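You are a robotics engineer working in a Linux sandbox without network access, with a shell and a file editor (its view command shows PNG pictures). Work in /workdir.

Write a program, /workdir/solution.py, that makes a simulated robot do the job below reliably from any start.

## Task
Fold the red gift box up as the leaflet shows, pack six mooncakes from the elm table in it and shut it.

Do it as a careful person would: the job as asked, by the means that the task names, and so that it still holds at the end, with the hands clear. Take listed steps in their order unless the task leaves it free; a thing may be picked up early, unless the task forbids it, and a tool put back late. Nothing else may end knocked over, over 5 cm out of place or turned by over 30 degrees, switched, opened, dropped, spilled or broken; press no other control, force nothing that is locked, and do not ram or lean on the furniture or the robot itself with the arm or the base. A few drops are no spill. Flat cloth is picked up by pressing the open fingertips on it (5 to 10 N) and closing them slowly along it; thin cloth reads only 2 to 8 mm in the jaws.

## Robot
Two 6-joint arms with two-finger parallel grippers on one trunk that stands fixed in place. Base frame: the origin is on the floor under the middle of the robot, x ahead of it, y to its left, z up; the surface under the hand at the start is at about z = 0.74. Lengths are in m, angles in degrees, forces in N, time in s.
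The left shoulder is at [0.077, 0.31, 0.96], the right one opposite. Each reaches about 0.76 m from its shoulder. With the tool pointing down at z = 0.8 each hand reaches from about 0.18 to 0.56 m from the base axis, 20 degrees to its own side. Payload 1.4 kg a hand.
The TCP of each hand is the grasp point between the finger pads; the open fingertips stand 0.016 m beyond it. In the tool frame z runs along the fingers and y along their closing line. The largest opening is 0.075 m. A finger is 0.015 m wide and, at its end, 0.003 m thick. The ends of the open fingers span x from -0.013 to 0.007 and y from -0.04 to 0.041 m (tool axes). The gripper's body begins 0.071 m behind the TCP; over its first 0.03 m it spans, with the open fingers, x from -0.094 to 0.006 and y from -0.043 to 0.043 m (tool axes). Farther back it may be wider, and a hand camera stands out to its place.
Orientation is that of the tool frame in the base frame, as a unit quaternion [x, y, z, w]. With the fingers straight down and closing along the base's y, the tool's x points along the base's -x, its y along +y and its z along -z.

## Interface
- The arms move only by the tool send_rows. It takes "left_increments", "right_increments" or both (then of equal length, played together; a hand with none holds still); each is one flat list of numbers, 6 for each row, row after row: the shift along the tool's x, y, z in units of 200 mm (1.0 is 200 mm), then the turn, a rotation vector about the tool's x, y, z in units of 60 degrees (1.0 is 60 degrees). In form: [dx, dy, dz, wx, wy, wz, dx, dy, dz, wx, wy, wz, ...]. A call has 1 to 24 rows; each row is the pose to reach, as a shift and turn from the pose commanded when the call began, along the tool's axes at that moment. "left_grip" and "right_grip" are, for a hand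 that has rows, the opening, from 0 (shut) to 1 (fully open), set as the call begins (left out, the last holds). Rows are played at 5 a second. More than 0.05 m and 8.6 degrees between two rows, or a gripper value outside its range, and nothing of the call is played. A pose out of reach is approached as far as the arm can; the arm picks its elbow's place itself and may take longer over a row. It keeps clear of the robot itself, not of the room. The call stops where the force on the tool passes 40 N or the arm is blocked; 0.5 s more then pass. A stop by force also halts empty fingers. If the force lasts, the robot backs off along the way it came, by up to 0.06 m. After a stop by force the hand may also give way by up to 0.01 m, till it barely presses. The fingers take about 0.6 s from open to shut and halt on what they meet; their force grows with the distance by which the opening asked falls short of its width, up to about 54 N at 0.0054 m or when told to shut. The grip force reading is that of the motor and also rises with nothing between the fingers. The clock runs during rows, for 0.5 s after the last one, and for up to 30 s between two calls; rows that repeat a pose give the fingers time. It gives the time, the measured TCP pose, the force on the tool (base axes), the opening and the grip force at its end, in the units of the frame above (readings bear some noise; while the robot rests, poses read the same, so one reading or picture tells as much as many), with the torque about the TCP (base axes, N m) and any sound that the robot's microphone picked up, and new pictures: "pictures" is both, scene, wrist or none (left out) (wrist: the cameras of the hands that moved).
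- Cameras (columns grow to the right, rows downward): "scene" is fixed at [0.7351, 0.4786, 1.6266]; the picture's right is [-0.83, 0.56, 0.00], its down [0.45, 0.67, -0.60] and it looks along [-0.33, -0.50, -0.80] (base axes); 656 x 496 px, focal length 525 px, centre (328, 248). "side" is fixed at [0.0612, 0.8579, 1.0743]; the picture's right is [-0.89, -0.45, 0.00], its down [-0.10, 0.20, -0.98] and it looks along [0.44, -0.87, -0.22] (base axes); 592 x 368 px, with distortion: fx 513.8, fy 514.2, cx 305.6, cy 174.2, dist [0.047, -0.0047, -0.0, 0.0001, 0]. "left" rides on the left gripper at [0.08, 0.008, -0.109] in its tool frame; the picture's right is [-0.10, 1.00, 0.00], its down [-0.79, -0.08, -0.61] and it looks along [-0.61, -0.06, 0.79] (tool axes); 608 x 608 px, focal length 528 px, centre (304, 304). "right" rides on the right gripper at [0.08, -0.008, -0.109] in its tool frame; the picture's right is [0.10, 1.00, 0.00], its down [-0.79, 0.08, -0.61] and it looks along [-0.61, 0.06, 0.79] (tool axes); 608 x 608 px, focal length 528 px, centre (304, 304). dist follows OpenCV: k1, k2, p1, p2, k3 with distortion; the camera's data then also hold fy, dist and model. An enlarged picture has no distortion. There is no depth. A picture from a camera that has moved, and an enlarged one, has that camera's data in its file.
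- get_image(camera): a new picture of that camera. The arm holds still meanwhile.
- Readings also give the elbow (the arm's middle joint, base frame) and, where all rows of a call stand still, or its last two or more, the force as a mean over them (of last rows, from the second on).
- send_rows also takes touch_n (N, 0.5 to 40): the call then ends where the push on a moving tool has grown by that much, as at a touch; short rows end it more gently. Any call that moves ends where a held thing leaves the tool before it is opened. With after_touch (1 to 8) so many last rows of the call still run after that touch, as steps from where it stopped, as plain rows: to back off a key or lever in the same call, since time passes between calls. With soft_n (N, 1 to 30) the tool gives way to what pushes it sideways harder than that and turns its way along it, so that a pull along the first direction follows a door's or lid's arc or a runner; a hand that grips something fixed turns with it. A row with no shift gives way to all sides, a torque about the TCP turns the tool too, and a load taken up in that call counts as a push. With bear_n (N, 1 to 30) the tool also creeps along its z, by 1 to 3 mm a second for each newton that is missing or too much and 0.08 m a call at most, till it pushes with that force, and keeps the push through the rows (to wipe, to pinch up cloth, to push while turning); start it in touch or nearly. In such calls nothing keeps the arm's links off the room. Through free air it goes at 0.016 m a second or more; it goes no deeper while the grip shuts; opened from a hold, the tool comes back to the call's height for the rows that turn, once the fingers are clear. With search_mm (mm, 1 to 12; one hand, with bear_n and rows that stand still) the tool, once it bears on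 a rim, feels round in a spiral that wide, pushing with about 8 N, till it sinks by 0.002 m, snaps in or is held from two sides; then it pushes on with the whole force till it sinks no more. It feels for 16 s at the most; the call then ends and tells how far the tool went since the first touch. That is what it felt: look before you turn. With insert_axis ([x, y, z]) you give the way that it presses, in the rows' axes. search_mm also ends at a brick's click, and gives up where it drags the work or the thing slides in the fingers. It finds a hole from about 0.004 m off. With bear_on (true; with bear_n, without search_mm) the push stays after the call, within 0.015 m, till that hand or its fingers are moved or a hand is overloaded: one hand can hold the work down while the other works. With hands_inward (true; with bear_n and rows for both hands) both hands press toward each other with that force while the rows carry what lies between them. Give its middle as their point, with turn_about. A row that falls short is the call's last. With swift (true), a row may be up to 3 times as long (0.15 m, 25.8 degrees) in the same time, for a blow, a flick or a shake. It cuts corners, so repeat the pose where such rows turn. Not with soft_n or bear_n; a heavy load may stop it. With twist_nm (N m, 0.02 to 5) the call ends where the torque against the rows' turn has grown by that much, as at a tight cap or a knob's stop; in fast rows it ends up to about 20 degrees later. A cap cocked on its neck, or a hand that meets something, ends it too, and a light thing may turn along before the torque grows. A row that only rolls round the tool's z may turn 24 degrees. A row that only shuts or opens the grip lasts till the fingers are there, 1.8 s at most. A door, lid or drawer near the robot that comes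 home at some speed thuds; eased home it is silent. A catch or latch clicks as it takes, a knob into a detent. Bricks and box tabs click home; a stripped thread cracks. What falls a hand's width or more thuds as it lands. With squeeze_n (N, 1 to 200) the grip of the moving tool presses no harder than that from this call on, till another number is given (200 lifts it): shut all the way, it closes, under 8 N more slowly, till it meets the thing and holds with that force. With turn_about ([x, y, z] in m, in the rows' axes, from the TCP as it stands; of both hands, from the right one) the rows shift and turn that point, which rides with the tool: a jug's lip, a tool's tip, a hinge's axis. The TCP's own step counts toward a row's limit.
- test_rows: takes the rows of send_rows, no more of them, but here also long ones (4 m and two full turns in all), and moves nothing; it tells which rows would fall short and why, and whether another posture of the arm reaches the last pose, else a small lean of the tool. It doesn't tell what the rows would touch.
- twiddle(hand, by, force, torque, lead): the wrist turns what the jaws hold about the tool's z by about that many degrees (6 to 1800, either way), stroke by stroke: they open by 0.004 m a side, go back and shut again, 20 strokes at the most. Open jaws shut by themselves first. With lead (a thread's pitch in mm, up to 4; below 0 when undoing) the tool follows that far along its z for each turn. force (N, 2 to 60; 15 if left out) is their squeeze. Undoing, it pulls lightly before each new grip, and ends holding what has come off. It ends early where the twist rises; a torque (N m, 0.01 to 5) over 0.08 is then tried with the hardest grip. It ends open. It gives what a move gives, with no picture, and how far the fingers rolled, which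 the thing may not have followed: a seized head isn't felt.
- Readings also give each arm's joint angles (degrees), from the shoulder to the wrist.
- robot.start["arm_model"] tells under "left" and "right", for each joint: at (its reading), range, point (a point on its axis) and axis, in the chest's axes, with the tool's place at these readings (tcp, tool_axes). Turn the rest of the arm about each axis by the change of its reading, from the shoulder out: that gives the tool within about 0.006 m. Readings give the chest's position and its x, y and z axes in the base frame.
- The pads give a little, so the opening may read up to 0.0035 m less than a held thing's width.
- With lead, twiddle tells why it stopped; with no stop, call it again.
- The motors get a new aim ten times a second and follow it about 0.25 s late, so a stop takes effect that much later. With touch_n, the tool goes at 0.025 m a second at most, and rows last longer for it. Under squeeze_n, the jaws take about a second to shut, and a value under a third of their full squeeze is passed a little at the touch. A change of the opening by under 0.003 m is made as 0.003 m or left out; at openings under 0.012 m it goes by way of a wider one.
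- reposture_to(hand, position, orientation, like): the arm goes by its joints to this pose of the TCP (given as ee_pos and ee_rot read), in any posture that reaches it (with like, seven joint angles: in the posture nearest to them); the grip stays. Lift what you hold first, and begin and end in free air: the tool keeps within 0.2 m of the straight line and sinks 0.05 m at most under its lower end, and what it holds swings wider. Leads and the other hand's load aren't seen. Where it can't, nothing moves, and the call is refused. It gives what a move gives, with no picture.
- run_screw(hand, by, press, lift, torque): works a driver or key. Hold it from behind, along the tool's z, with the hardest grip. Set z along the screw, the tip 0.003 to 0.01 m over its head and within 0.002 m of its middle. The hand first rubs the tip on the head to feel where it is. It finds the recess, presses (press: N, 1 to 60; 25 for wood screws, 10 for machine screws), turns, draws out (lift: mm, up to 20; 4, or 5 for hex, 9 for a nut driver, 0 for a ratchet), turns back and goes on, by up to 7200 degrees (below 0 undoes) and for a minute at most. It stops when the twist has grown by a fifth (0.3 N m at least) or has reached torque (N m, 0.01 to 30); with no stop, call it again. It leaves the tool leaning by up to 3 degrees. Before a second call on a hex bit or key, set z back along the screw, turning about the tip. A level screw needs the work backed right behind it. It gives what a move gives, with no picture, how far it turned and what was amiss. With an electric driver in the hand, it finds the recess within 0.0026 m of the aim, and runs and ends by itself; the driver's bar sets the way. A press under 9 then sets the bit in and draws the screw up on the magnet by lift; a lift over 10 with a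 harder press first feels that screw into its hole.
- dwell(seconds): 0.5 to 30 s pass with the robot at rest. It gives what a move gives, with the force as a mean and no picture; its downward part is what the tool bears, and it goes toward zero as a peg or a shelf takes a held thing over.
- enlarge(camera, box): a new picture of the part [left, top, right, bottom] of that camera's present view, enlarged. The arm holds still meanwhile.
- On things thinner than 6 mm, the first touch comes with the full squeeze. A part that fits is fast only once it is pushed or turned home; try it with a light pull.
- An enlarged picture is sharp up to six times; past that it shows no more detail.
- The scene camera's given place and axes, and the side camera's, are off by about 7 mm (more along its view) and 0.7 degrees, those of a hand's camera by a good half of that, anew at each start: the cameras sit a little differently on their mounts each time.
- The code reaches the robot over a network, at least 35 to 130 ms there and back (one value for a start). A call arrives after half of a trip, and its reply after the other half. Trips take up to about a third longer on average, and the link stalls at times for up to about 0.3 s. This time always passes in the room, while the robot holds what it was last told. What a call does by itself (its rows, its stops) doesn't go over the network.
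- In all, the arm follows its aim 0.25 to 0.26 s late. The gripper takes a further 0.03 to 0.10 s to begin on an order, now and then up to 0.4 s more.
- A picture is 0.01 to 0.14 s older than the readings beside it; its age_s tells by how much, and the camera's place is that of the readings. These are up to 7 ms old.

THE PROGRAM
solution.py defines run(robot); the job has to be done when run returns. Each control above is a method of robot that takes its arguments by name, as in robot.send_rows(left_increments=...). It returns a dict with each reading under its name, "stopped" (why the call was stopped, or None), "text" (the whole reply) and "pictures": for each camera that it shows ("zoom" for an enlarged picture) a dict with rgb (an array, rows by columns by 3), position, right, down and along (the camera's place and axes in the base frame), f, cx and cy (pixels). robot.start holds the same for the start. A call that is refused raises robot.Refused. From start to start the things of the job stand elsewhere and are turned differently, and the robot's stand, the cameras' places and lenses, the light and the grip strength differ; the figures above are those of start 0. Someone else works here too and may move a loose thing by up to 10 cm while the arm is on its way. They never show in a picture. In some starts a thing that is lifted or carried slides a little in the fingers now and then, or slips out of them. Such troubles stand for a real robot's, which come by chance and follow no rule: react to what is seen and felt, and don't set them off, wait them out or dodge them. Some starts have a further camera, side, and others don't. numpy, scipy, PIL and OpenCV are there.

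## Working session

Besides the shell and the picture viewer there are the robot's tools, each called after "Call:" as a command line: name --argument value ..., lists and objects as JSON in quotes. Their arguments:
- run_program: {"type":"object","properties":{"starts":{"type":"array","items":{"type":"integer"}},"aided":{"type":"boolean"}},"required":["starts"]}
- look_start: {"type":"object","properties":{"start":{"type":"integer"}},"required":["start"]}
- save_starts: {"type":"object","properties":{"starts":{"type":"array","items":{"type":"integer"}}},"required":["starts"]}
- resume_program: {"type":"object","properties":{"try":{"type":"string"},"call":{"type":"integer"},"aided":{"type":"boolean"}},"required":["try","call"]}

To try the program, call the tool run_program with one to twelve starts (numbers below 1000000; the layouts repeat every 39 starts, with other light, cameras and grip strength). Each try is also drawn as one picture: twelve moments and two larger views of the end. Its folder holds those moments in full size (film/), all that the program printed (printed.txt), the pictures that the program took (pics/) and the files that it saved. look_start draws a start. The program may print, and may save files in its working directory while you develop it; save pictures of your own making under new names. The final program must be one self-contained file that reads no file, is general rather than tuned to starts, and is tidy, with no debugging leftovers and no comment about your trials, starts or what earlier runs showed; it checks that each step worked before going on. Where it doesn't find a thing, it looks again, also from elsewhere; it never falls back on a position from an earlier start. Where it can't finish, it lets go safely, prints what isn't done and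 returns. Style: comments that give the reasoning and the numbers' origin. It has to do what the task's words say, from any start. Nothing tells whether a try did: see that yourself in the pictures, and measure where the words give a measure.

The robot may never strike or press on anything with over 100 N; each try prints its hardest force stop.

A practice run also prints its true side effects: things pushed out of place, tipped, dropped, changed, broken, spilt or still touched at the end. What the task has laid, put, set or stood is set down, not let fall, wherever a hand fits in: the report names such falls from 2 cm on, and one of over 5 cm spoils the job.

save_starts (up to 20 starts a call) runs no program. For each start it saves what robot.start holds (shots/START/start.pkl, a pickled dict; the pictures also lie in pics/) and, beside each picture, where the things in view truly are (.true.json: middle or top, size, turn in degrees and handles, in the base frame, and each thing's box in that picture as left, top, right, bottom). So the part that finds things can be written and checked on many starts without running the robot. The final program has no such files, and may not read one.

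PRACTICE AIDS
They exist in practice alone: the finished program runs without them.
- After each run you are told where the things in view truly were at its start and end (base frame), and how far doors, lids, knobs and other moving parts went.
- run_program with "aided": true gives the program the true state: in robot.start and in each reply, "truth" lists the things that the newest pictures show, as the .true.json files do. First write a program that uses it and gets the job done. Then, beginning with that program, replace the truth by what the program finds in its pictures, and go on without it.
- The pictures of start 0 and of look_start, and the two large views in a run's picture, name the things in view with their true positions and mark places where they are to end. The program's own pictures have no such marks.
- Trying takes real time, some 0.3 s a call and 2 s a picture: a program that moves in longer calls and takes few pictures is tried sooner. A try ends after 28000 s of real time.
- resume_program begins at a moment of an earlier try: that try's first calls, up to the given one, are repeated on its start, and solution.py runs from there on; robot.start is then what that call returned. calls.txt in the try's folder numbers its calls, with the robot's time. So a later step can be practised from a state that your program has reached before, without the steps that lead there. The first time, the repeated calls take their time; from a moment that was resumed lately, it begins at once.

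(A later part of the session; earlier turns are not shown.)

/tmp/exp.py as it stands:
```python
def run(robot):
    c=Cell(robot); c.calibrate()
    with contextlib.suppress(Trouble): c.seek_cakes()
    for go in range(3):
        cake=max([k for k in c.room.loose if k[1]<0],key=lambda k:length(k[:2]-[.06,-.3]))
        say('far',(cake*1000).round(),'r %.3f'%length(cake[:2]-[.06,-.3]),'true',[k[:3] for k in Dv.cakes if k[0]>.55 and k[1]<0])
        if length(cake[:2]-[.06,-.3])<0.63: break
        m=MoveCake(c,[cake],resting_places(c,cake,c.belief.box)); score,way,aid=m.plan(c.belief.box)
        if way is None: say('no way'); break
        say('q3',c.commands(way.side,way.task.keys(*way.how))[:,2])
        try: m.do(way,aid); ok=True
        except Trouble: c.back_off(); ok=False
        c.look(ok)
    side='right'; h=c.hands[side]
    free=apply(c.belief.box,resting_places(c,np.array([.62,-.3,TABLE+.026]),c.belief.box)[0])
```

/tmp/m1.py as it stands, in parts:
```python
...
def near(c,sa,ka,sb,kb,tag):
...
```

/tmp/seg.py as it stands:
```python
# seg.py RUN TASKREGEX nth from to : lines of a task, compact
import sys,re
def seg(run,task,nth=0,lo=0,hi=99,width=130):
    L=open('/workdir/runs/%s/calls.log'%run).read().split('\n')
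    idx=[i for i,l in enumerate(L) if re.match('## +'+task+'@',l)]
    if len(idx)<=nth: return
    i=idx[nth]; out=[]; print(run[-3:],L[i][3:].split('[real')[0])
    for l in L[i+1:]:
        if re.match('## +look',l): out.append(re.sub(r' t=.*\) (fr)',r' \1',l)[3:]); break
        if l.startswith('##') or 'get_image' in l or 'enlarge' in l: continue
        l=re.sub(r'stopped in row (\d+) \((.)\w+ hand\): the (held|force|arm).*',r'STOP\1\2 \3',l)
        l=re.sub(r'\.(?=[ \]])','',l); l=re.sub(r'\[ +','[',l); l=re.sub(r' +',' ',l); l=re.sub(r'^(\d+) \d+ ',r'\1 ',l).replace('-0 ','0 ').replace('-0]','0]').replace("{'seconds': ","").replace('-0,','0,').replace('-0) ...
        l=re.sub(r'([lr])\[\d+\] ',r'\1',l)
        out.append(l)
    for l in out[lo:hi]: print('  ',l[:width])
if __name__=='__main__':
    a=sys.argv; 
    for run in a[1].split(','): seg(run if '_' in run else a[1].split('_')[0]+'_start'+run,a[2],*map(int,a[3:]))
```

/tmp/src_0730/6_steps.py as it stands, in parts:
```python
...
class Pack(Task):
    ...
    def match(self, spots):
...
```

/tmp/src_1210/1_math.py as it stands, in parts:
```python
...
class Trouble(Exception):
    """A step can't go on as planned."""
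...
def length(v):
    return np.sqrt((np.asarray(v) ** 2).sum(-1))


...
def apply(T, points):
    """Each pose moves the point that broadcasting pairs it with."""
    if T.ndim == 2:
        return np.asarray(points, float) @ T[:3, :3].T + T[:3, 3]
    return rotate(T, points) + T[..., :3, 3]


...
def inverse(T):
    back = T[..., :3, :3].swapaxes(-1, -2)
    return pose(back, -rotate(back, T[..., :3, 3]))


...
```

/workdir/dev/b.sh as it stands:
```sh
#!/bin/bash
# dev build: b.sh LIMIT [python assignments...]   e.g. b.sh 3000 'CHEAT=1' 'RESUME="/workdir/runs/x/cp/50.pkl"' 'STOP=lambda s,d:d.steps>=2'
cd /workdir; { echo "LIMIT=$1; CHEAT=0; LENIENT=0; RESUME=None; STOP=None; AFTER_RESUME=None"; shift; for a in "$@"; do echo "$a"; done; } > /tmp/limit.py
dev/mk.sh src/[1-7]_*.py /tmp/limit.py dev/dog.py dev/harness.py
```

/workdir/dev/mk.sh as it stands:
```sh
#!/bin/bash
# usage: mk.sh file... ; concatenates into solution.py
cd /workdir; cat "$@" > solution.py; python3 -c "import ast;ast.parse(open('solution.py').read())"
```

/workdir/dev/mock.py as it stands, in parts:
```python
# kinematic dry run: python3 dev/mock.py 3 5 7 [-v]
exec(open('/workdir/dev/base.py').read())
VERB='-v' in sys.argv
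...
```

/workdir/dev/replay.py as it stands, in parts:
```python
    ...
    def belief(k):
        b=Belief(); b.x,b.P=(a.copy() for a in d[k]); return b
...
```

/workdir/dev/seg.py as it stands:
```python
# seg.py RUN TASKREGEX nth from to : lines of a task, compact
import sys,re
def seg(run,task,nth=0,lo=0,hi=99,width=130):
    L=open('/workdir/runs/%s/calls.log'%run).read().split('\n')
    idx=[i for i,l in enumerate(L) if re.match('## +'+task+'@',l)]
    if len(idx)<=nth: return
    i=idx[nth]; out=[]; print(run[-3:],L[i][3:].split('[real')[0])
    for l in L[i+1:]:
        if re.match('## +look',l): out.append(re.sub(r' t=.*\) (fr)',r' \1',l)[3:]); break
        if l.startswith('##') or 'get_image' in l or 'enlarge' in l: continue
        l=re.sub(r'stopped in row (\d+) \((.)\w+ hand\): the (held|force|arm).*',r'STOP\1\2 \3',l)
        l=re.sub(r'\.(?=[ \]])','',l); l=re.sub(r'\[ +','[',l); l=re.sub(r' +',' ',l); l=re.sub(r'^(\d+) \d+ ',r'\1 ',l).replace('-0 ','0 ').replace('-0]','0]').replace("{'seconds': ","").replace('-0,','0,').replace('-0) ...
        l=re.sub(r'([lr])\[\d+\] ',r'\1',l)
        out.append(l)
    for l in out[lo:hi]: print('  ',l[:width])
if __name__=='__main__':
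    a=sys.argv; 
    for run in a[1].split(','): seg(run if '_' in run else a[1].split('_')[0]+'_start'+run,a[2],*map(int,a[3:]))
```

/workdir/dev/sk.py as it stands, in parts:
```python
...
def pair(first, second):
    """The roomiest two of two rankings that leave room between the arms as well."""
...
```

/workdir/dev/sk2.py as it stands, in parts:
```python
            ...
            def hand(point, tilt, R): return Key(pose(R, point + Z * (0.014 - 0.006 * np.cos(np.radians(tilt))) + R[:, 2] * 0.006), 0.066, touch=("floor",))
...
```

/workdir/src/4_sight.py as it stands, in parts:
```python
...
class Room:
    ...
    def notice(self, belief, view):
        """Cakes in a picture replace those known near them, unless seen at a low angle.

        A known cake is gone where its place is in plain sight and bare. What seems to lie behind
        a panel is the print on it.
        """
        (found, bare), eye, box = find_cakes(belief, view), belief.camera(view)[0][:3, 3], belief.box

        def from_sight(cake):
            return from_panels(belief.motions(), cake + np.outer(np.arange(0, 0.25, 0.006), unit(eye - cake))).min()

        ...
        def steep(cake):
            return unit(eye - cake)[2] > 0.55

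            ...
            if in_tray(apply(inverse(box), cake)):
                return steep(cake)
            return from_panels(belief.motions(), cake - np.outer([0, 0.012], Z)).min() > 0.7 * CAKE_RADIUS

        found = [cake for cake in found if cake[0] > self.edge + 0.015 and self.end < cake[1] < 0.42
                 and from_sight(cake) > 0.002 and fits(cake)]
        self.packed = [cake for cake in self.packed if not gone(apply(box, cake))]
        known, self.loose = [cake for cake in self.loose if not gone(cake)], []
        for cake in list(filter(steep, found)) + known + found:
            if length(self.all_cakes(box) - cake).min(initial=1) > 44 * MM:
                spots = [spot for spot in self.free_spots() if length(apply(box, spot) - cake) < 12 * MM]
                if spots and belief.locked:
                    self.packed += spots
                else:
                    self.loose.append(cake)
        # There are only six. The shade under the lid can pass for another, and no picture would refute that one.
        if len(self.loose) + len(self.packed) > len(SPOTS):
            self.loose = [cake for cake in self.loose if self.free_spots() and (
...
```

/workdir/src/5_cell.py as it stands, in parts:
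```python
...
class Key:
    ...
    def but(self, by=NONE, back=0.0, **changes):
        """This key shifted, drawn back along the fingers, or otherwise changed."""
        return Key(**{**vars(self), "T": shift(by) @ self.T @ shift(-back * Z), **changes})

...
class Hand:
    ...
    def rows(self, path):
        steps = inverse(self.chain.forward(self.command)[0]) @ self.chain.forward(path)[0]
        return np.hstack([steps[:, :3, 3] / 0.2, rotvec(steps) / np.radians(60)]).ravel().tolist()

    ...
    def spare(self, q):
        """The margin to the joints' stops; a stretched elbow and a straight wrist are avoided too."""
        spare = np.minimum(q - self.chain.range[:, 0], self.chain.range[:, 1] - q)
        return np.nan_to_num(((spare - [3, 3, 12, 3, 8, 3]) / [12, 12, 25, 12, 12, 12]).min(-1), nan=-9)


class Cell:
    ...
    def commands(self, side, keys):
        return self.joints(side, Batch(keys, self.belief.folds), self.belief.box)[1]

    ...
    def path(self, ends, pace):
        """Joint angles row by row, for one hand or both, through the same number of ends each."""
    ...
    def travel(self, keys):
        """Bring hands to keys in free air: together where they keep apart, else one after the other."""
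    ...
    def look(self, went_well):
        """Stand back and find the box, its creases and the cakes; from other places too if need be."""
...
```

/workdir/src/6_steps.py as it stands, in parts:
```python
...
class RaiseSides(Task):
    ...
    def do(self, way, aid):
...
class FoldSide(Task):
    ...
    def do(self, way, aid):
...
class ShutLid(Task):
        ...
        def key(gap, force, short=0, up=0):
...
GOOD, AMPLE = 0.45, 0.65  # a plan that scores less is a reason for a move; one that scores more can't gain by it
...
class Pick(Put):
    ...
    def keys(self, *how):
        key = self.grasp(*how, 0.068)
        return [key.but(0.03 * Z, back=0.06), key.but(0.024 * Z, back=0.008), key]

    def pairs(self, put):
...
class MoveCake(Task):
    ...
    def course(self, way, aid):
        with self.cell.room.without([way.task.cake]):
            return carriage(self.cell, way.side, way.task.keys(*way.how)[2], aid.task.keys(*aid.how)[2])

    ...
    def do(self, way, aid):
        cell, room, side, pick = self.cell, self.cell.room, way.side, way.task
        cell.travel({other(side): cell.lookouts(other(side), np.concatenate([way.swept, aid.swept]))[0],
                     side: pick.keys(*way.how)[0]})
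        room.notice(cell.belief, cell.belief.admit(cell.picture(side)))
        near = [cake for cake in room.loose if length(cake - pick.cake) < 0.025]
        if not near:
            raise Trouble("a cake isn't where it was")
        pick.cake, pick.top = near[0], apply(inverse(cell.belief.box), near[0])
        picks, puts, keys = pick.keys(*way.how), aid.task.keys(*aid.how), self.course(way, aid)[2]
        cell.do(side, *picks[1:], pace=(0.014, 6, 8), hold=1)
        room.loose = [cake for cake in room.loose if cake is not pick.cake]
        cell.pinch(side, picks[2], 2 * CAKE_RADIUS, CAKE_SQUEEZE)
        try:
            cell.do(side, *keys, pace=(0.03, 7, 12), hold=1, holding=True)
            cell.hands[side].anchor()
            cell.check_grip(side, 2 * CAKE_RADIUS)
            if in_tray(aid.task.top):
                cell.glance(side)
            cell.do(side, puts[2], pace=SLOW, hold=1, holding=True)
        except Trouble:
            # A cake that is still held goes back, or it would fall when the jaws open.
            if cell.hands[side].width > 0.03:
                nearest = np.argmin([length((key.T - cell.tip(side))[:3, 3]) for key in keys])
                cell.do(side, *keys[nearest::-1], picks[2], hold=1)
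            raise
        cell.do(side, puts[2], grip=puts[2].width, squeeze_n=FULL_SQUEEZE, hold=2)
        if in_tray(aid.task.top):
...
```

View /workdir/view/a.png

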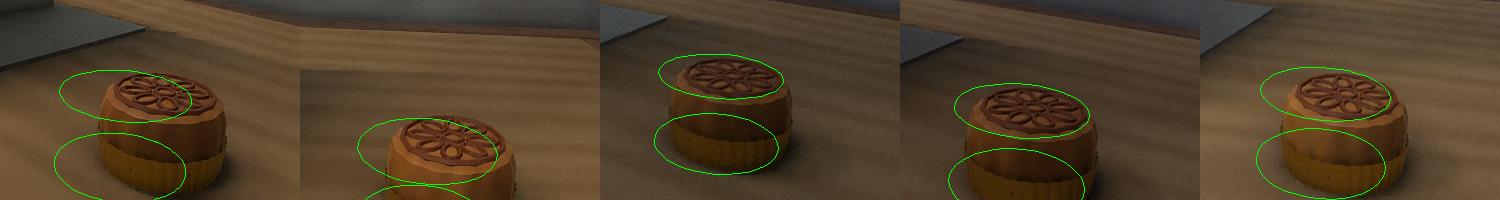

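```bash
cd /workdir; cat > /tmp/e3.py <<'E'
import sys; sys.path.insert(0,'/workdir/dev'); from ed import *
sub(6,'''        return [key.but(0.03 * Z, back=0.06), key.but(0.024 * Z, back=0.008), key]
''','''        return [key.but(0.012 * Z, back=0.078), key.but(0.024 * Z, back=0.008), key]
''')
sub(6,'''        pick.cake, pick.top = near[0], apply(inverse(cell.belief.box), near[0])
        picks, puts, keys = pick.keys(*way.how), aid.task.keys(*aid.how), self.course(way, aid)[2]
        cell.do(side, *picks[1:], pace=(0.014, 6, 8), hold=1)
''','''        pick.cake, pick.top = near[0], apply(inverse(cell.belief.box), near[0])
        if not cell.hands[side].spare(cell.commands(side, pick.keys(*way.how))).min() > min(way.score, GOOD) - 0.1:
            # Seen from close by, the cake lies farther off and needs a flatter hand.
            pick = Pick(cell, pick.cake)
            pairs = [pair for pair in pick.pairs(aid.task) if pair[1].side == side and pair[0] > 0]
            if not pairs:
                raise Trouble("a cake is beyond reach")
            _, way, aid = max(pairs, key=lambda pair: pair[0])
            cell.travel({side: pick.keys(*way.how)[0]})
        picks, puts, keys = pick.keys(*way.how), aid.task.keys(*aid.how), self.course(way, aid)[2]
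        cell.do(side, *picks[1:], pace=(0.014, 6, 8), hold=1)
''')
sub(4,'''        """Cakes in a picture replace those known near them, unless seen at a low angle.
''','''        """Cakes in a picture replace those known near them, unless seen from afar at a low angle.
''')
sub(4,'''        for cake in list(filter(steep, found)) + known + found:
''','''        for cake in [cake for cake in found if steep(cake) or length(eye - cake) < 0.27] + known + found:
''')
E
python3 /tmp/e3.py; dev/b.sh 900 "$(cat /tmp/exp.py)"; python3 dev/seg.py 107_start130 ShutLid 0 0 40 230
```

```text
130 ShutLid@451 0.40 left (35, -1) (55, 0, 1)  
   452 l[-1 -86 83] w9.6 F[0 1 1] r[3 277 76] w0.0 F[0 0 0] B(-11,-6,0) 
   454 l[-1 -74 41] w10.1 F[-1 -1 7] B(-12,-3,-1) 
   455 r[-1 222 48] w0.0 F[-2 0 -1] B(-12,-3,-1) 
   456 l[0 -70 42] w9.9 F[-1 -6 6] r[-4 65 61] w0.0 F[1 2 3] B(-12,-3,-1) ba89 li37 feN91 
   457 l[1 -69 42] w9.9 F[-1 -5 7] r[-3 59 58] w0.0 F[0 7 5] B(-12,-3,-1) li50 beF91 
   458 dwell 4} fr91 ri81 in98 ba91 li50 fl70 feN91 beF92
   459 l[0 -72 41] w9.9 F[-2 -2 6] r[-2 16 83] w0.0 F[1 0 2] B(-12,-3,-1) li57 
   460 dwell 4} fr91 ri81 in98 ba91 li58 fl70 feN91 feF91
   461 l[2 -106 139] w9.6 F[0 -1 -2] B(-12,-3,-1) beN90 
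   462 l[2 -55 143] w70.2 F[1 -1 0] B(-12,-3,-1) 
   464 l[6 -60 72] w70.2 F[0 1 1] B(-11,-4,-1) li76 
   465 r[-1 104 29] w0.0 F[1 0 1] B(-11,-4,-1) 
   466 r[1 76 29] w0.0 F[2 3 1] B(-12,-5,-1) 
   467 l[8 -32 67] w70.5 F[0 1 1] r[1 76 29] w0.0 F[1 1 1] B(-12,-5,-1) 
   468 l[7 -18 69] w70.7 F[2 -7 2] r[2 77 28] w0.0 F[0 8 1] B(-12,-5,-1) ba85 li80 fl98 beF89 
   469 l[7 -21 57] w70.7 F[-1 -5 4] r[2 76 28] w0.0 F[1 7 -1] B(-12,-5,-1) li86 
   470 l[7 -22 45] w70.7 F[1 -4 7] r[2 76 28] w0.0 F[0 7 0] B(-12,-5,-1) li92 fl100 in97 
   471 l[10 -18 55] w70.7 F[4 -3 15] r[1 80 24] w0.0 F[0 2 0] B(-12,-4,-1 t7) 
   472 dwell 3} fr89 ri82 in97 ba87 li92 fl99 beN89 beF89
   473 l[4 -31 105] w70.2 F[-1 0 0] r[0 119 87] w0.0 F[-1 0 0] B(-7,-16,-5) fl72 li65 ba77 
   474 l[191 -163 240] w74.9 F[0 0 0] r[111 330 240] w74.9 F[-1 1 1] B(-7,-16,-5) fl70 
     look@477 fr89 ri82 in97 ba77 li65 fl70 sN89 sF88 feN90 feF91 beN89 beF88 wN88 wF89 | err(10,6,-0.3)  STALE? li=53 ba=53 VISION FAIL cakes 0+6
```

Call:
run_program --starts '[8,86,164]' --aided true

```text
start 8: the program ran to its end; ended at 78 s after 44 calls; force stops 0; side effects: none; picture: runs/110_start8/film.png
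truly, at the start (base frame, m): red gift box middle [0.482, 0.062, 0.741], turned 169.0 degrees; mooncake middle [0.742, -0.255, 0.753], turned -6.0 degrees; red gift box inside top [0.482, 0.06, 0.743], turned 169.0 degrees; mooncake middle [0.55, -0.263, 0.753], turned -21.0 degrees; mooncake middle [0.468, -0.255, 0.753], turned -67.0 degrees; mooncake middle [0.717, 0.33, 0.753], turned -18.0 degrees; mooncake middle [0.561, 0.317, 0.753], turned -76.0 degrees; mooncake middle [0.447, 0.293, 0.753], turned -110.0 degrees; red gift box right lid wing middle [0.342, -0.102, 0.741], turned to 0.0 degrees (shut 90.0, open 0.0); red gift box right back ear middle [0.35, -0.009, 0.741], turned to 0.0 degrees (shut 90.0, open 0.0); red gift box lid middle [0.448, -0.119, 0.741], turned to 0.0 degrees (shut 90.0, open 0.0); red gift box back wall middle [0.464, -0.031, 0.741], turned to -0.0 degrees (shut 90.0, open 0.0); red gift box lid flap middle [0.432, -0.203, 0.741], turned to 0.0 degrees (shut 90.0, open 0.0); red gift box right side middle [0.367, 0.083, 0.741], turned to 0.0 degrees (shut 90.0, open 0.0); green lead middle [0.443, 0.495, 0.742]; wide green plug middle [0.422, 0.609, 0.744], turned -107.0 degrees
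truly, at the end (base frame, m): red gift box middle [0.482, 0.062, 0.741], turned 169.0 degrees; mooncake middle [0.546, -0.33, 0.753], turned -97.0 degrees; red gift box inside top [0.482, 0.06, 0.743], turned 169.0 degrees; mooncake middle [0.55, -0.263, 0.753], turned -21.0 degrees; mooncake middle [0.468, -0.255, 0.753], turned -67.0 degrees; mooncake middle [0.717, 0.33, 0.753], turned -18.0 degrees; mooncake middle [0.561, 0.317, 0.753], turned -76.0 degrees; mooncake middle [0.447, 0.293, 0.753], turned -110.0 degrees; red gift box right lid wing middle [0.342, -0.102, 0.741], turned to 0.0 degrees (shut 90.0, open 0.0); red gift box right front ear middle [0.385, 0.178, 0.741], turned to 0.0 degrees (shut 90.0, open 0.0); red gift box lid flap middle [0.432, -0.203, 0.741], turned to 0.0 degrees (shut 90.0, open 0.0); red gift box lid middle [0.448, -0.119, 0.741], turned to 0.0 degrees (shut 90.0, open 0.0); red gift box right back ear middle [0.35, -0.009, 0.741], turned to 0.0 degrees (shut 90.0, open 0.0); red gift box right side middle [0.367, 0.083, 0.741], turned to 0.0 degrees (shut 90.0, open 0.0); red gift box inner wall middle [0.508, 0.201, 0.741], turned to 0.0 degrees (shut 90.0, open 0.0); red gift box wall top middle [0.504, 0.178, 0.741], turned to -0.0 degrees (shut 90.0, open 0.0)
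truly, parts that move: red gift box right lid wing turns from 90 (shut) to 0 (open) degrees: 0 at the start, 0 to 0 on the way, 0 at the end; red gift box right back ear turns from 90 (shut) to 0 (open) degrees: 0 at the start, 0 to 0 on the way, 0 at the end; red gift box lid turns from 90 (shut) to 0 (open) degrees: 0 at the start, 0 to 0 on the way, 0 at the end; red gift box back wall turns from 90 (shut) to 0 (open) degrees: -0 at the start, -0 to -0 on the way, -0 at the end; red gift box lid flap turns from 90 (shut) to 0 (open) degrees: 0 at the start, 0 to 0 on the way, 0 at the end; red gift box right side turns from 90 (shut) to 0 (open) degrees: 0 at the start, 0 to 0 on the way, 0 at the end; red gift box right front ear turns from 90 (shut) to 0 (open) degrees: 0 at the start, 0 to 0 on the way, 0 at the end; red gift box inner wall turns from 90 (shut) to 0 (open) degrees: 0 at the start, 0 to 0 on the way, 0 at the end

start 86: the program ran to its end; ended at 53 s after 33 calls; force stops 0; side effects: none; picture: runs/110_start86/film.png
truly, at the start (base frame, m): red gift box middle [0.482, 0.062, 0.741], turned 169.0 degrees; mooncake middle [0.742, -0.255, 0.753], turned -6.0 degrees; red gift box inside top [0.482, 0.06, 0.743], turned 169.0 degrees; mooncake middle [0.55, -0.263, 0.753], turned -21.0 degrees; mooncake middle [0.468, -0.255, 0.753], turned -67.0 degrees; mooncake middle [0.717, 0.33, 0.753], turned -18.0 degrees; mooncake middle [0.561, 0.317, 0.753], turned -76.0 degrees; mooncake middle [0.447, 0.293, 0.753], turned -110.0 degrees; red gift box right side middle [0.367, 0.083, 0.741], turned to 0.0 degrees (shut 90.0, open 0.0); red gift box right front ear middle [0.385, 0.178, 0.741], turned to 0.0 degrees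 (shut 90.0, open 0.0); red gift box right lid wing middle [0.342, -0.102, 0.741], turned to 0.0 degrees (shut 90.0, open 0.0); red gift box right back ear middle [0.35, -0.009, 0.741], turned to 0.0 degrees (shut 90.0, open 0.0); red gift box lid middle [0.448, -0.119, 0.741], turned to 0.0 degrees (shut 90.0, open 0.0); red gift box lid flap middle [0.432, -0.203, 0.741], turned to 0.0 degrees (shut 90.0, open 0.0); red gift box front wall middle [0.5, 0.155, 0.741], turned to -0.0 degrees (shut 90.0, open 0.0); red gift box wall top middle [0.504, 0.178, 0.741], turned to -0.0 degrees (shut 90.0, open 0.0)
truly, at the end (base frame, m): red gift box middle [0.482, 0.062, 0.741], turned 169.0 degrees; mooncake middle [0.548, -0.329, 0.753], turned -33.0 degrees; red gift box inside top [0.482, 0.06, 0.743], turned 169.0 degrees; mooncake middle [0.55, -0.263, 0.753], turned -21.0 degrees; mooncake middle [0.468, -0.255, 0.753], turned -67.0 degrees; mooncake middle [0.717, 0.33, 0.753], turned -18.0 degrees; mooncake middle [0.561, 0.317, 0.753], turned -76.0 degrees; mooncake middle [0.447, 0.293, 0.753], turned -110.0 degrees; red gift box right front ear middle [0.385, 0.178, 0.741], turned to 0.0 degrees (shut 90.0, open 0.0); red gift box right lid wing middle [0.342, -0.102, 0.741], turned to 0.0 degrees (shut 90.0, open 0.0); red gift box right side middle [0.367, 0.083, 0.741], turned to 0.0 degrees (shut 90.0, open 0.0); red gift box lid flap middle [0.432, -0.203, 0.741], turned to 0.0 degrees (shut 90.0, open 0.0); red gift box lid middle [0.448, -0.119, 0.741], turned to 0.0 degrees (shut 90.0, open 0.0); red gift box right back ear middle [0.35, -0.009, 0.741], turned to 0.0 degrees (shut 90.0, open 0.0); red gift box front wall middle [0.5, 0.155, 0.741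], turned to -0.0 degrees (shut 90.0, open 0.0); red gift box wall top middle [0.504, 0.178, 0.741], turned to -0.0 degrees (shut 90.0, open 0.0)
truly, parts that move: red gift box right side turns from 90 (shut) to 0 (open) degrees: 0 at the start, 0 to 0 on the way, 0 at the end; red gift box right front ear turns from 90 (shut) to 0 (open) degrees: 0 at the start, 0 to 0 on the way, 0 at the end; red gift box right lid wing turns from 90 (shut) to 0 (open) degrees: 0 at the start, 0 to 0 on the way, 0 at the end; red gift box right back ear turns from 90 (shut) to 0 (open) degrees: 0 at the start, 0 to 0 on the way, 0 at the end; red gift box lid turns from 90 (shut) to 0 (open) degrees: 0 at the start, 0 to 0 on the way, 0 at the end; red gift box lid flap turns from 90 (shut) to 0 (open) degrees: 0 at the start, 0 to 0 on the way, 0 at the end; red gift box front wall turns from 90 (shut) to 0 (open) degrees: -0 at the start, -0 to -0 on the way, -0 at the end; red gift box wall top turns from 90 (shut) to 0 (open) degrees: -0 at the start, -0 to -0 on the way, -0 at the end

start 164: the program ran to its end; ended at 55 s after 32 calls; force stops 0; side effects: none; picture: runs/110_start164/film.png
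truly, at the start (base frame, m): red gift box middle [0.482, 0.062, 0.741], turned 169.0 degrees; mooncake middle [0.742, -0.255, 0.753], turned -6.0 degrees; red gift box inside top [0.482, 0.06, 0.743], turned 169.0 degrees; mooncake middle [0.55, -0.263, 0.753], turned -21.0 degrees; mooncake middle [0.468, -0.255, 0.753], turned -67.0 degrees; mooncake middle [0.717, 0.33, 0.753], turned -18.0 degrees; mooncake middle [0.561, 0.317, 0.753], turned -76.0 degrees; mooncake middle [0.447, 0.293, 0.753], turned -110.0 degrees; red gift box right lid wing middle [0.342, -0.102, 0.741], turned to 0.0 degrees (shut 90.0, open 0.0); red gift box right back ear middle [0.35, -0.009, 0.741], turned to 0.0 degrees (shut 90.0, open 0.0); red gift box lid middle [0.448, -0.119, 0.741], turned to 0.0 degrees (shut 90.0, open 0.0); red gift box back wall middle [0.464, -0.031, 0.741], turned to -0.0 degrees (shut 90.0, open 0.0); red gift box lid flap middle [0.432, -0.203, 0.741], turned to 0.0 degrees (shut 90.0, open 0.0); red gift box right side middle [0.367, 0.083, 0.741], turned to 0.0 degrees (shut 90.0, open 0.0); red gift box left lid wing middle [0.553, -0.142, 0.741], turned to 0.0 degrees (shut 90.0, open 0.0); green lead middle [0.443, 0.495, 0.742]
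truly, at the end (base frame, m): red gift box middle [0.482, 0.062, 0.741], turned 169.0 degrees; mooncake middle [0.547, -0.329, 0.753], turned -36.0 degrees; red gift box inside top [0.482, 0.06, 0.743], turned 169.0 degrees; mooncake middle [0.55, -0.263, 0.753], turned -21.0 degrees; mooncake middle [0.468, -0.255, 0.753], turned -67.0 degrees; mooncake middle [0.717, 0.33, 0.753], turned -18.0 degrees; mooncake middle [0.561, 0.317, 0.753], turned -76.0 degrees; mooncake middle [0.447, 0.293, 0.753], turned -110.0 degrees; red gift box right lid wing middle [0.342, -0.102, 0.741], turned to 0.0 degrees (shut 90.0, open 0.0); red gift box lid flap middle [0.432, -0.203, 0.741], turned to 0.0 degrees (shut 90.0, open 0.0); red gift box lid middle [0.448, -0.119, 0.741], turned to 0.0 degrees (shut 90.0, open 0.0); red gift box right back ear middle [0.35, -0.009, 0.741], turned to 0.0 degrees (shut 90.0, open 0.0); red gift box back wall middle [0.464, -0.031, 0.741], turned to -0.0 degrees (shut 90.0, open 0.0); red gift box right front ear middle [0.385, 0.178, 0.741], turned to 0.0 degrees (shut 90.0, open 0.0); red gift box right side middle [0.367, 0.083, 0.741], turned to 0.0 degrees (shut 90.0, open 0.0); red gift box left lid wing middle [0.553, -0.142, 0.741], turned to 0.0 degrees (shut 90.0, open 0.0)
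truly, parts that move: red gift box right lid wing turns from 90 (shut) to 0 (open) degrees: 0 at the start, 0 to 0 on the way, 0 at the end; red gift box right back ear turns from 90 (shut) to 0 (open) degrees: 0 at the start, 0 to 0 on the way, 0 at the end; red gift box lid turns from 90 (shut) to 0 (open) degrees: 0 at the start, 0 to 0 on the way, 0 at the end; red gift box back wall turns from 90 (shut) to 0 (open) degrees: -0 at the start, -0 to -0 on the way, -0 at the end; red gift box lid flap turns from 90 (shut) to 0 (open) degrees: 0 at the start, 0 to 0 on the way, 0 at the end; red gift box right side turns from 90 (shut) to 0 (open) degrees: 0 at the start, 0 to 0 on the way, 0 at the end; red gift box left lid wing turns from 90 (shut) to 0 (open) degrees: 0 at the start, 0 to 0 on the way, 0 at the end; red gift box right front ear turns from 90 (shut) to 0 (open) degrees: 0 at the start, 0 to 0 on the way, 0 at the end
```

```bash
cd /workdir; grep -v "look@\|calibrate@\|^END\|^\[sim" runs/110_start8/out.txt | cut -c1-150; grep -E "^[23][0-9] [0-9]+ r\[" runs/110_start8/calls.log | cut -c1-120 | head -8;  python3 dev/seg.py 107_start126,127,128,131,132,133,134 ShutLid 0 14 22 150 | grep -v dwell
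```

```text
far [ 738. -242.  766.] r 0.681 true [[0.742, -0.255, 0.753]]
q3 [69.9 39.7 33.6]
MoveCake@20 0.55 right (50, 180) (50, 165) [ 738. -242.]->[ 554. -330.] [real 26 cpu 7]
   call 26 stopped in row 8 (right hand): the held thing left the tool; the commanded pose is now the measured one  
  TROUBLE@26 what was held has left the jaws in ['do:2525', 'do:1236', 'both:1233']
far [ 690. -267.  766.] r 0.631 true [[0.684, -0.271, 0.753]]
q3 [69.2 48.2 45.8]
MoveCake@32 0.88 right (40, 210) (40, 120) [ 690. -267.]->[ 554. -330.] [real 47 cpu 10]
far [ 557. -260.  766.] r 0.499 true []
21 35 r[11] [-245.  249.   79.] w67.9 F[ 2.  0. -0.] B(6,1,-0)   
23 37 r[5] [-264.  297.   78.] w67.9 F[ 1. -0.  1.] B(6,1,-0)   
24 40 r[10] [-316.  268.   14.] w67.9 F[-1. -0. -0.] B(6,1,-0)   
25 44 r[9] [-314.  267.    8.] w43.8 F[0. 1. 1.] B(6,1,-0)   
26 47 r[15] [-228.  320.   17.] w16.1 F[ 2.  0. -1.] B(6,1,-0)  stopped in row 8 (right hand): the held thing left the t
27 49 r[3] [-228.  321.   17.] w24.0 F[-0. -0.  0.] B(6,1,-0)   
28 50 r[4] [-184.  339.   51.] w24.0 F[-1. -1. -1.] B(6,1,-0)   
29 52 r[10] [118. 272. 243.] w74.8 F[-1. -1. -1.] B(6,1,-0)   
126 ShutLid@498 0.53 left (0, -1) (55, -35, 1)  
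   515 l[-1 -36 68] w69.9 F[1 -2 1] r[1 75 29] w0.0 F[1 2 1] B(-14,-2,0) fl75 
   516 l[-1 -20 69] w70.5 F[-2 -5 4] r[1 74 29] w0.0 F[0 8 0] B(-16,-3,0) ba84 li76 fl106 
   517 l[-1 -23 58] w70.5 F[-2 -6 4] r[1 73 29] w0.0 F[-1 6 0] B(-16,-3,0) li81 
   518 l[0 -25 44] w70.5 F[2 -9 5] r[1 73 29] w0.0 F[1 7 0] B(-15,-3,0) ba86 li88 
   519 l[-1 -28 56] w71.8 F[1 -5 12] r[0 75 28] w0.0 F[-1 2 0] B(-15,-3,0) li83 fl99 
   521 l[0 -31 104] w69.9 F[0 0 -1] r[0 118 91] w0.0 F[0 -1 0] B(-15,-3,0) fl71 li65 ba78 
   522 l[142 -138 310] w74.8 F[0 0 0] r[195 287 238] w75.1 F[0 0 0] B(-15,-3,0) li47 
127 ShutLid@510 0.45 left (35, -1) (55, 0, 1)  
   527 l[8 -24 68] w70.0 F[2 -7 3] r[2 74 26] w0.0 F[1 8 0] B(-2,-6,0) ba86 li80 fl75 
   528 l[5 -27 65] w70.0 F[2 -6 9] r[2 75 26] w0.0 F[2 9 1] B(-2,-6,0) 
   529 l[-2 -31 61] w70.4 F[7 -9 17] r[2 74 26] w0.0 F[1 8 0] B(-2,-6,0) fl77 
   530 l[-1 -15 76] w70.4 F[0 -9 5] r[2 73 27] w0.0 F[1 11 0] B(-2,-8,1) ba84 fl110 li73 
   531 l[-1 -19 65] w70.4 F[1 -10 8] r[1 72 27] w0.0 F[1 9 0] B(-2,-8,1) li78 
   532 l[-1 -22 51] w70.4 F[1 -8 6] r[1 72 27] w0.0 F[2 8 -1] B(-2,-8,1) ba86 li86 
   533 l[-1 -25 62] w72.4 F[5 -4 18] r[1 74 25] w0.0 F[-1 1 0] B(-2,-8,1) li81 fl103 
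128 ShutLid@456 0.49 left (0, -1) (55, -35, 1)  
   473 r[-2 76 31] w0.0 F[1 2 2] B(-10,-1,0) beF90 
   474 l[-2 -35 67] w70.5 F[1 -2 1] r[-2 76 31] w0.0 F[0 2 1] B(-10,-1,0) fl73 
   475 l[-2 -20 69] w71.3 F[1 -8 3] r[-1 74 31] w0.0 F[1 9 1] B(-10,-1,0) ba88 fl105 
   476 l[-2 -23 59] w71.3 F[-3 -5 5] r[-1 74 31] w0.0 F[2 9 1] B(-10,-1,0) li79 
   477 l[-2 -24 43] w71.3 F[-1 -6 5] r[-1 74 31] w0.0 F[1 9 1] B(-10,-1,0) li88 
   478 l[-3 -26 55] w72.5 F[3 -4 12] r[-2 77 29] w0.0 F[0 1 0] B(-10,-1,0) ba86 li84 fl99 
   480 l[0 -32 105] w70.5 F[-1 -1 0] r[-3 118 90] w0.0 F[-1 0 -1] B(-10,-1,0) fl90 
131 ShutLid@463 0.50 left (0, -1) (55, -35, 1)  
   480 l[0 -36 68] w69.9 F[-1 -2 1] r[2 77 32] w0.0 F[0 2 -1] B(-14,-2,0) 
   481 l[-1 -20 69] w70.5 F[1 -6 3] r[2 75 31] w0.0 F[0 8 0] B(-16,-4,0) ba86 li74 fl106 
   482 l[-1 -23 58] w70.5 F[-3 -4 4] r[2 75 31] w0.0 F[0 8 1] B(-16,-4,0) li81 
   483 l[-2 -25 43] w70.5 F[-3 -6 3] r[2 74 31] w0.0 F[0 6 0] B(-16,-4,0) li89 
   484 l[-2 -27 57] w71.6 F[3 -3 11] r[0 76 28] w0.0 F[0 2 1] B(-16,-4,0) li82 fl101 
   486 l[2 -31 106] w69.9 F[0 0 0] r[1 119 90] w0.0 F[0 -1 -1] B(-16,-4,0) fl71 li64 ba77 
   487 l[140 -205 241] w75.0 F[-2 -1 1] r[189 291 236] w75.0 F[0 0 0] B(-16,-4,0) li47 
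132 ShutLid@449 0.65 left (35, -1) (55, 0, 1)  
   466 l[7 -33 68] w70.1 F[0 -1 2] r[2 75 29] w0.0 F[0 1 1] B(-5,0,0) 
   467 l[7 -19 69] w70.7 F[1 -7 4] r[2 76 28] w0.0 F[0 8 0] B(-5,0,0) ba85 li80 fl97 
   468 l[7 -22 58] w70.5 F[1 -7 5] r[2 75 28] w0.0 F[-1 7 0] B(-5,0,0) li86 
   469 l[7 -23 47] w70.5 F[0 -5 8] r[2 75 28] w0.0 F[0 7 0] B(-5,0,0) li91 fl98 
   470 l[9 -20 56] w70.5 F[4 -3 13] r[1 79 24] w0.0 F[0 2 1] B(-5,0,0 t7) 
   472 l[4 -32 104] w70.1 F[1 -2 0] r[2 119 87] w0.0 F[0 -1 -1] B(0,-15,-6) fl81 li67 ba82 wF88 
   473 l[194 -189 242] w75.0 F[1 1 0] r[120 305 238] w74.7 F[-1 1 0] B(1,-16,-6) fl70 li55 
133 ShutLid@736 0.53 left (35, -1) (55, 0, 1)  
   753 l[9 -20 69] w70.8 F[2 -7 4] r[3 76 28] w0.0 F[0 9 1] B(-4,-1,-1) ba86 li78 fl99 
   754 l[9 -23 57] w70.8 F[0 -7 5] r[3 76 28] w0.0 F[0 8 0] B(-4,-1,-1) li84 
   755 l[9 -25 44] w70.7 F[2 -6 8] r[2 76 28] w0.0 F[0 6 1] B(-4,-1,-1) li91 
   756 l[9 -30 46] w70.4 F[2 -1 10] r[2 76 28] w0.0 F[-1 1 0] B(-4,-1,-1) ba88 li94 fl86 beN92 
   758 l[2 -30 105] w70.4 F[1 0 0] r[1 119 87] w0.0 F[0 0 -1] B(-4,-1,-1) beN89 
   759 l[184 -165 240] w75.0 F[-1 0 0] r[106 327 240] w74.8 F[0 0 0] B(-4,-1,-1) 
     look@762 fr89 ri79 in100 ba87 li95 fl85 sN90 sF88 feN90 feF91 beN89 beF89 wN88 wF89 | err(2,1,0.2) li-4  cakes 0+6
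134 ShutLid@525 0.52 left (35, -1) (55, 0, 1)  
   542 l[6 -34 69] w69.4 F[-1 -1 1] r[-2 74 31] w0.0 F[0 4 1] B(-1,-7,0) 
   543 l[7 -19 70] w70.0 F[2 -8 5] r[-1 76 29] w0.0 F[-1 10 0] B(-1,-7,0) ba85 li79 fl99 
   544 l[7 -22 60] w70.0 F[-1 -6 4] r[-1 75 29] w0.0 F[2 8 0] B(-1,-7,0) li84 
   545 l[7 -24 46] w69.9 F[1 -7 5] r[-1 75 29] w0.0 F[0 7 0] B(-1,-7,0) ba87 li91 ri82 
   546 l[8 -30 47] w69.4 F[0 1 10] r[-1 75 28] w0.0 F[1 3 2] B(-1,-7,0) ba89 li94 fl86 beF92 beN92 
   548 l[0 -30 109] w69.4 F[1 0 -1] r[-1 117 90] w0.0 F[0 -1 -1] B(-1,-7,1) ba87 beN89 beF89 
   549 l[221 -110 241] w74.5 F[-1 0 0] r[-2 259 238] w75.0 F[0 0 0] B(-1,-7,1) 
```

```bash
cd /workdir; cat > /tmp/sl.py <<'E'
import re,glob,sys
for d in sorted(sum((glob.glob('/workdir/runs/%s_start*'%r) for r in sys.argv[1].split(',')),[])):
    L=open(d+'/calls.log').read().split('\n'); st={}; cur=None
    for i,l in enumerate(L):
        m=re.match(r'## (\w+)@(\d+) (\S+) \w+ (\([^)]*\))',l)
        if m: cur=m[1]; how=m[4]; n0=m[2]; rows=[]; pre=dict(st)
        for k,v in re.findall(r'\b(li|fl|ba|wN|wF|ri|in)(-?\d+)\b',l.split('|')[0]): st[k]=int(v)
        if cur=='ShutLid' and re.match(r'\d+ \d+ l\[.* r\[',l):
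            p=re.search(r'l\[\d+\] \[([^\]]*)\] w\S+ F\[([^\]]*)\]',l); t=re.search(r' t(\d+)\)',l)
            rows.append('%s F%s ba%s li%s fl%s%s'%(','.join('%d'%float(x) for x in p[1].split()[1:]),','.join('%d'%float(x) for x in p[2].split()[1:]),st.get('ba'),st.get('li'),st.get('fl'),' t'+t[1] if t else ''))
        if cur=='ShutLid' and l.startswith('##   look@'):
            print(d[-12:].replace('_start',':').lstrip('/'),n0,how.replace(' ',''),'fl0=%s w%s,%s ri%s'%(pre.get('fl'),pre.get('wN'),pre.get('wF'),pre.get('ri')),'|',' | '.join(rows[-3:-1]) if len(rows)>7 else 'n=%d'%len(rows),'=> li%s'%st.get('li'),'OK' if st.get('li',0)>85 and st.get('fl',0)>78 else '-'); cur=None
E
python3 /tmp/sl.py 100,103,107
```

```text
100:63 518 (35,-1) fl0=71 w85,86 ri82 | -30,46 F-1,7 ba89 li93 fl87 | -32,104 F-1,-2 ba89 li93 fl87 => li94 OK
100:64 492 (35,-1) fl0=71 w85,86 ri82 | -30,45 F0,7 ba90 li93 fl87 | -30,107 F0,-1 ba90 li93 fl87 => li94 OK
100:67 439 (35,-1) fl0=69 w85,86 ri82 | -30,46 F1,8 ba89 li93 fl87 | -30,108 F0,-1 ba89 li93 fl87 => li94 OK
100:68 478 (35,-1) fl0=70 w86,86 ri82 | -23,55 F-4,14 ba87 li91 fl99 t8 | -30,105 F0,-2 ba80 li66 fl78 => li55 -
100:68 505 (35,-1) fl0=70 w86,86 ri85 | -25,54 F-6,18 ba85 li91 fl98 t7 | -30,108 F-1,-1 ba79 li65 fl76 => li65 -
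100:68 530 (35,-1) fl0=70 w86,87 ri88 | -30,46 F0,10 ba88 li95 fl84 | -29,108 F0,-1 ba88 li95 fl84 => li95 OK
100:70 420 (35,-1) fl0=70 w85,86 ri81 | -31,45 F0,8 ba90 li93 fl87 | -31,108 F0,-2 ba90 li93 fl87 => li94 OK
100:72 480 (35,-1) fl0=69 w85,86 ri85 | -29,47 F0,12 ba89 li94 fl86 | -28,109 F0,-1 ba89 li94 fl86 => li94 OK
100:76 440 (35,-1) fl0=69 w85,86 ri80 | -30,46 F-1,9 ba89 li93 fl87 | -30,107 F0,-1 ba89 li93 fl87 => li94 OK
100:77 445 (35,-1) fl0=70 w85,86 ri81 | -30,45 F1,9 ba89 li94 fl86 | -30,105 F1,0 ba89 li94 fl86 => li94 OK
100:92 534 (0,-1) fl0=71 w85,86 ri82 | -28,55 F-4,10 ba86 li83 fl99 | -32,104 F-1,0 ba86 li83 fl89 => li82 -
103:117 441 (35,-1) fl0=70 w85,86 ri81 | -19,102 F1,-1 ba66 li47 fl92 | -23,107 F1,-1 ba66 li47 fl76 => li41 -
103:117 490 (35,-1) fl0=72 w85,79 ri84 | -28,21 F-1,1 ba49 li32 fl110 | -20,108 F0,-1 ba48 li33 fl70 => li33 -
103:117 516 (35,-1) fl0=70 w85,77 ri85 | -33,22 F-1,1 ba49 li32 fl109 | -21,109 F0,-1 ba48 li32 fl72 => li32 -
103:117 542 (0,-1) fl0=72 w85,76 ri86 | n=6 => li42 -
103:117 566 (0,-1) fl0=72 w85,76 ri87 | 9,73 F5,14 ba43 li75 fl89 | -24,104 F1,-1 ba61 li52 fl75 => li45 -
103:117 597 (0,-1) fl0=75 w83,70 ri87 | -25,32 F-1,1 ba50 li39 fl74 | -23,102 F0,0 ba51 li39 fl60 => li34 -
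103:118 492 (35,-1) fl0=71 w85,86 ri83 | -28,47 F0,9 ba89 li94 fl86 | -29,106 F1,-1 ba89 li94 fl86 => li94 OK
103:119 569 (35,-1) fl0=70 w85,86 ri80 | -29,46 F1,8 ba90 li93 fl87 | -30,107 F0,0 ba90 li93 fl87 => li93 OK
103:120 458 (0,-1) fl0=70 w85,86 ri80 | -27,58 F-3,10 ba86 li83 fl98 | -31,106 F0,0 ba86 li83 fl90 => li82 -
103:121 443 (35,-1) fl0=70 w85,86 ri81 | -30,46 F-1,10 ba89 li94 fl86 | -31,106 F0,-1 ba89 li94 fl86 => li94 OK
103:122 505 (35,-1) fl0=70 w85,86 ri80 | 17,78 F1,16 ba36 li80 fl104 | -21,103 F1,-1 ba62 li54 fl80 => li46 -
103:123 536 (35,-1) fl0=70 w85,87 ri80 | -31,47 F0,10 ba89 li94 fl86 | -29,106 F0,0 ba89 li94 fl86 => li94 OK
103:124 512 (35,-1) fl0=70 w85,86 ri82 | -31,46 F0,8 ba89 li94 fl86 | -30,106 F0,0 ba89 li94 fl86 => li94 OK
103:64 629 (35,-1) fl0=70 w85,86 ri82 | -32,45 F-1,8 ba89 li94 fl86 | -30,107 F0,-1 ba89 li94 fl86 => li94 OK
103:65 496 (35,-1) fl0=70 w85,86 ri81 | -31,47 F0,9 ba89 li94 fl86 | -29,106 F-1,0 ba89 li94 fl86 => li94 OK
107:126 498 (0,-1) fl0=71 w89,90 ri81 | -28,56 F-5,12 ba86 li83 fl99 | -31,104 F0,-1 ba78 li65 fl71 => li47 -
107:126 525 (0,-1) fl0=71 w88,88 ri83 | -32,43 F-2,7 ba90 li92 fl88 | -32,101 F0,-1 ba87 li92 fl86 => li93 OK
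107:127 510 (35,-1) fl0=70 w88,90 ri81 | -25,62 F-4,18 ba86 li81 fl103 | -30,107 F0,0 ba79 li65 fl71 => li48 -
107:127 539 (35,-1) fl0=71 w88,90 ri84 | n=4 => li50 -
107:127 572 (35,-1) fl0=57 w88,88 ri85 | -23,55 F-4,16 ba86 li91 fl97 t6 | -27,107 F-1,-1 ba77 li65 fl71 => li54 -
107:127 601 (35,-1) fl0=71 w88,88 ri86 | -30,46 F0,10 ba87 li95 fl84 | -30,107 F0,-1 ba88 li95 fl84 => li96 OK
107:128 456 (0,-1) fl0=71 w88,89 ri83 | -26,55 F-4,12 ba86 li84 fl99 | -32,105 F-1,0 ba86 li84 fl90 => li83 -
107:130 451 (35,-1) fl0=70 w89,89 ri81 | -18,55 F-3,15 ba85 li92 fl100 t7 | -31,105 F0,0 ba77 li65 fl72 => li65 -
107:130 477 (35,-1) fl0=70 w88,89 ri82 | n=4 => li59 -
107:130 499 (35,-1) fl0=57 w88,88 ri85 | n=4 => li56 -
107:130 521 (35,-1) fl0=56 w88,88 ri87 | -23,46 F2,7 ba91 li87 fl27 | -28,107 F1,-1 ba76 li65 fl27 => li55 -
107:131 463 (0,-1) fl0=71 w89,89 ri79 | -27,57 F-3,11 ba86 li82 fl101 | -31,106 F0,0 ba77 li64 fl71 => li47 -
107:131 490 (0,-1) fl0=71 w88,89 ri79 | -26,56 F-4,10 ba86 li82 fl100 | -30,104 F0,-1 ba78 li65 fl71 => li49 -
107:131 515 (0,-1) fl0=71 w88,88 ri79 | -24,57 F-1,11 ba86 li81 fl102 | -28,105 F0,-1 ba77 li65 fl71 => li50 -
107:131 540 (0,-1) fl0=71 w88,88 ri80 | -24,57 F-1,11 ba86 li81 fl102 | -30,107 F0,-1 ba77 li65 fl71 => li65 -
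107:131 565 (0,-1) fl0=71 w88,88 ri81 | -24,59 F-3,12 ba86 li79 fl104 | -30,108 F0,-1 ba76 li65 fl71 => li65 -
107:131 590 (0,-1) fl0=71 w88,88 ri81 | -25,57 F-1,11 ba86 li80 fl103 | -31,105 F0,-1 ba77 li65 fl71 => li65 -
107:131 615 (0,-1) fl0=71 w88,88 ri81 | -26,53 F-4,13 ba86 li85 fl97 | -30,101 F0,0 ba86 li85 fl90 => li84 -
107:132 449 (35,-1) fl0=70 w88,89 ri82 | -20,56 F-3,13 ba85 li91 fl98 t7 | -32,104 F-2,0 ba82 li67 fl81 => li55 -
107:132 476 (35,-1) fl0=70 w88,88 ri84 | n=4 => li56 -
107:132 498 (35,-1) fl0=56 w88,88 ri86 | -30,46 F-1,8 ba88 li94 fl85 | -30,106 F0,-1 ba88 li94 fl85 => li95 OK
107:133 736 (35,-1) fl0=70 w89,89 ri79 | -30,46 F-1,10 ba88 li94 fl86 | -30,105 F0,0 ba88 li94 fl86 => li95 OK
107:134 525 (35,-1) fl0=70 w88,89 ri82 | -30,47 F1,10 ba89 li94 fl86 | -30,109 F0,-1 ba87 li94 fl86 => li94 OK
```

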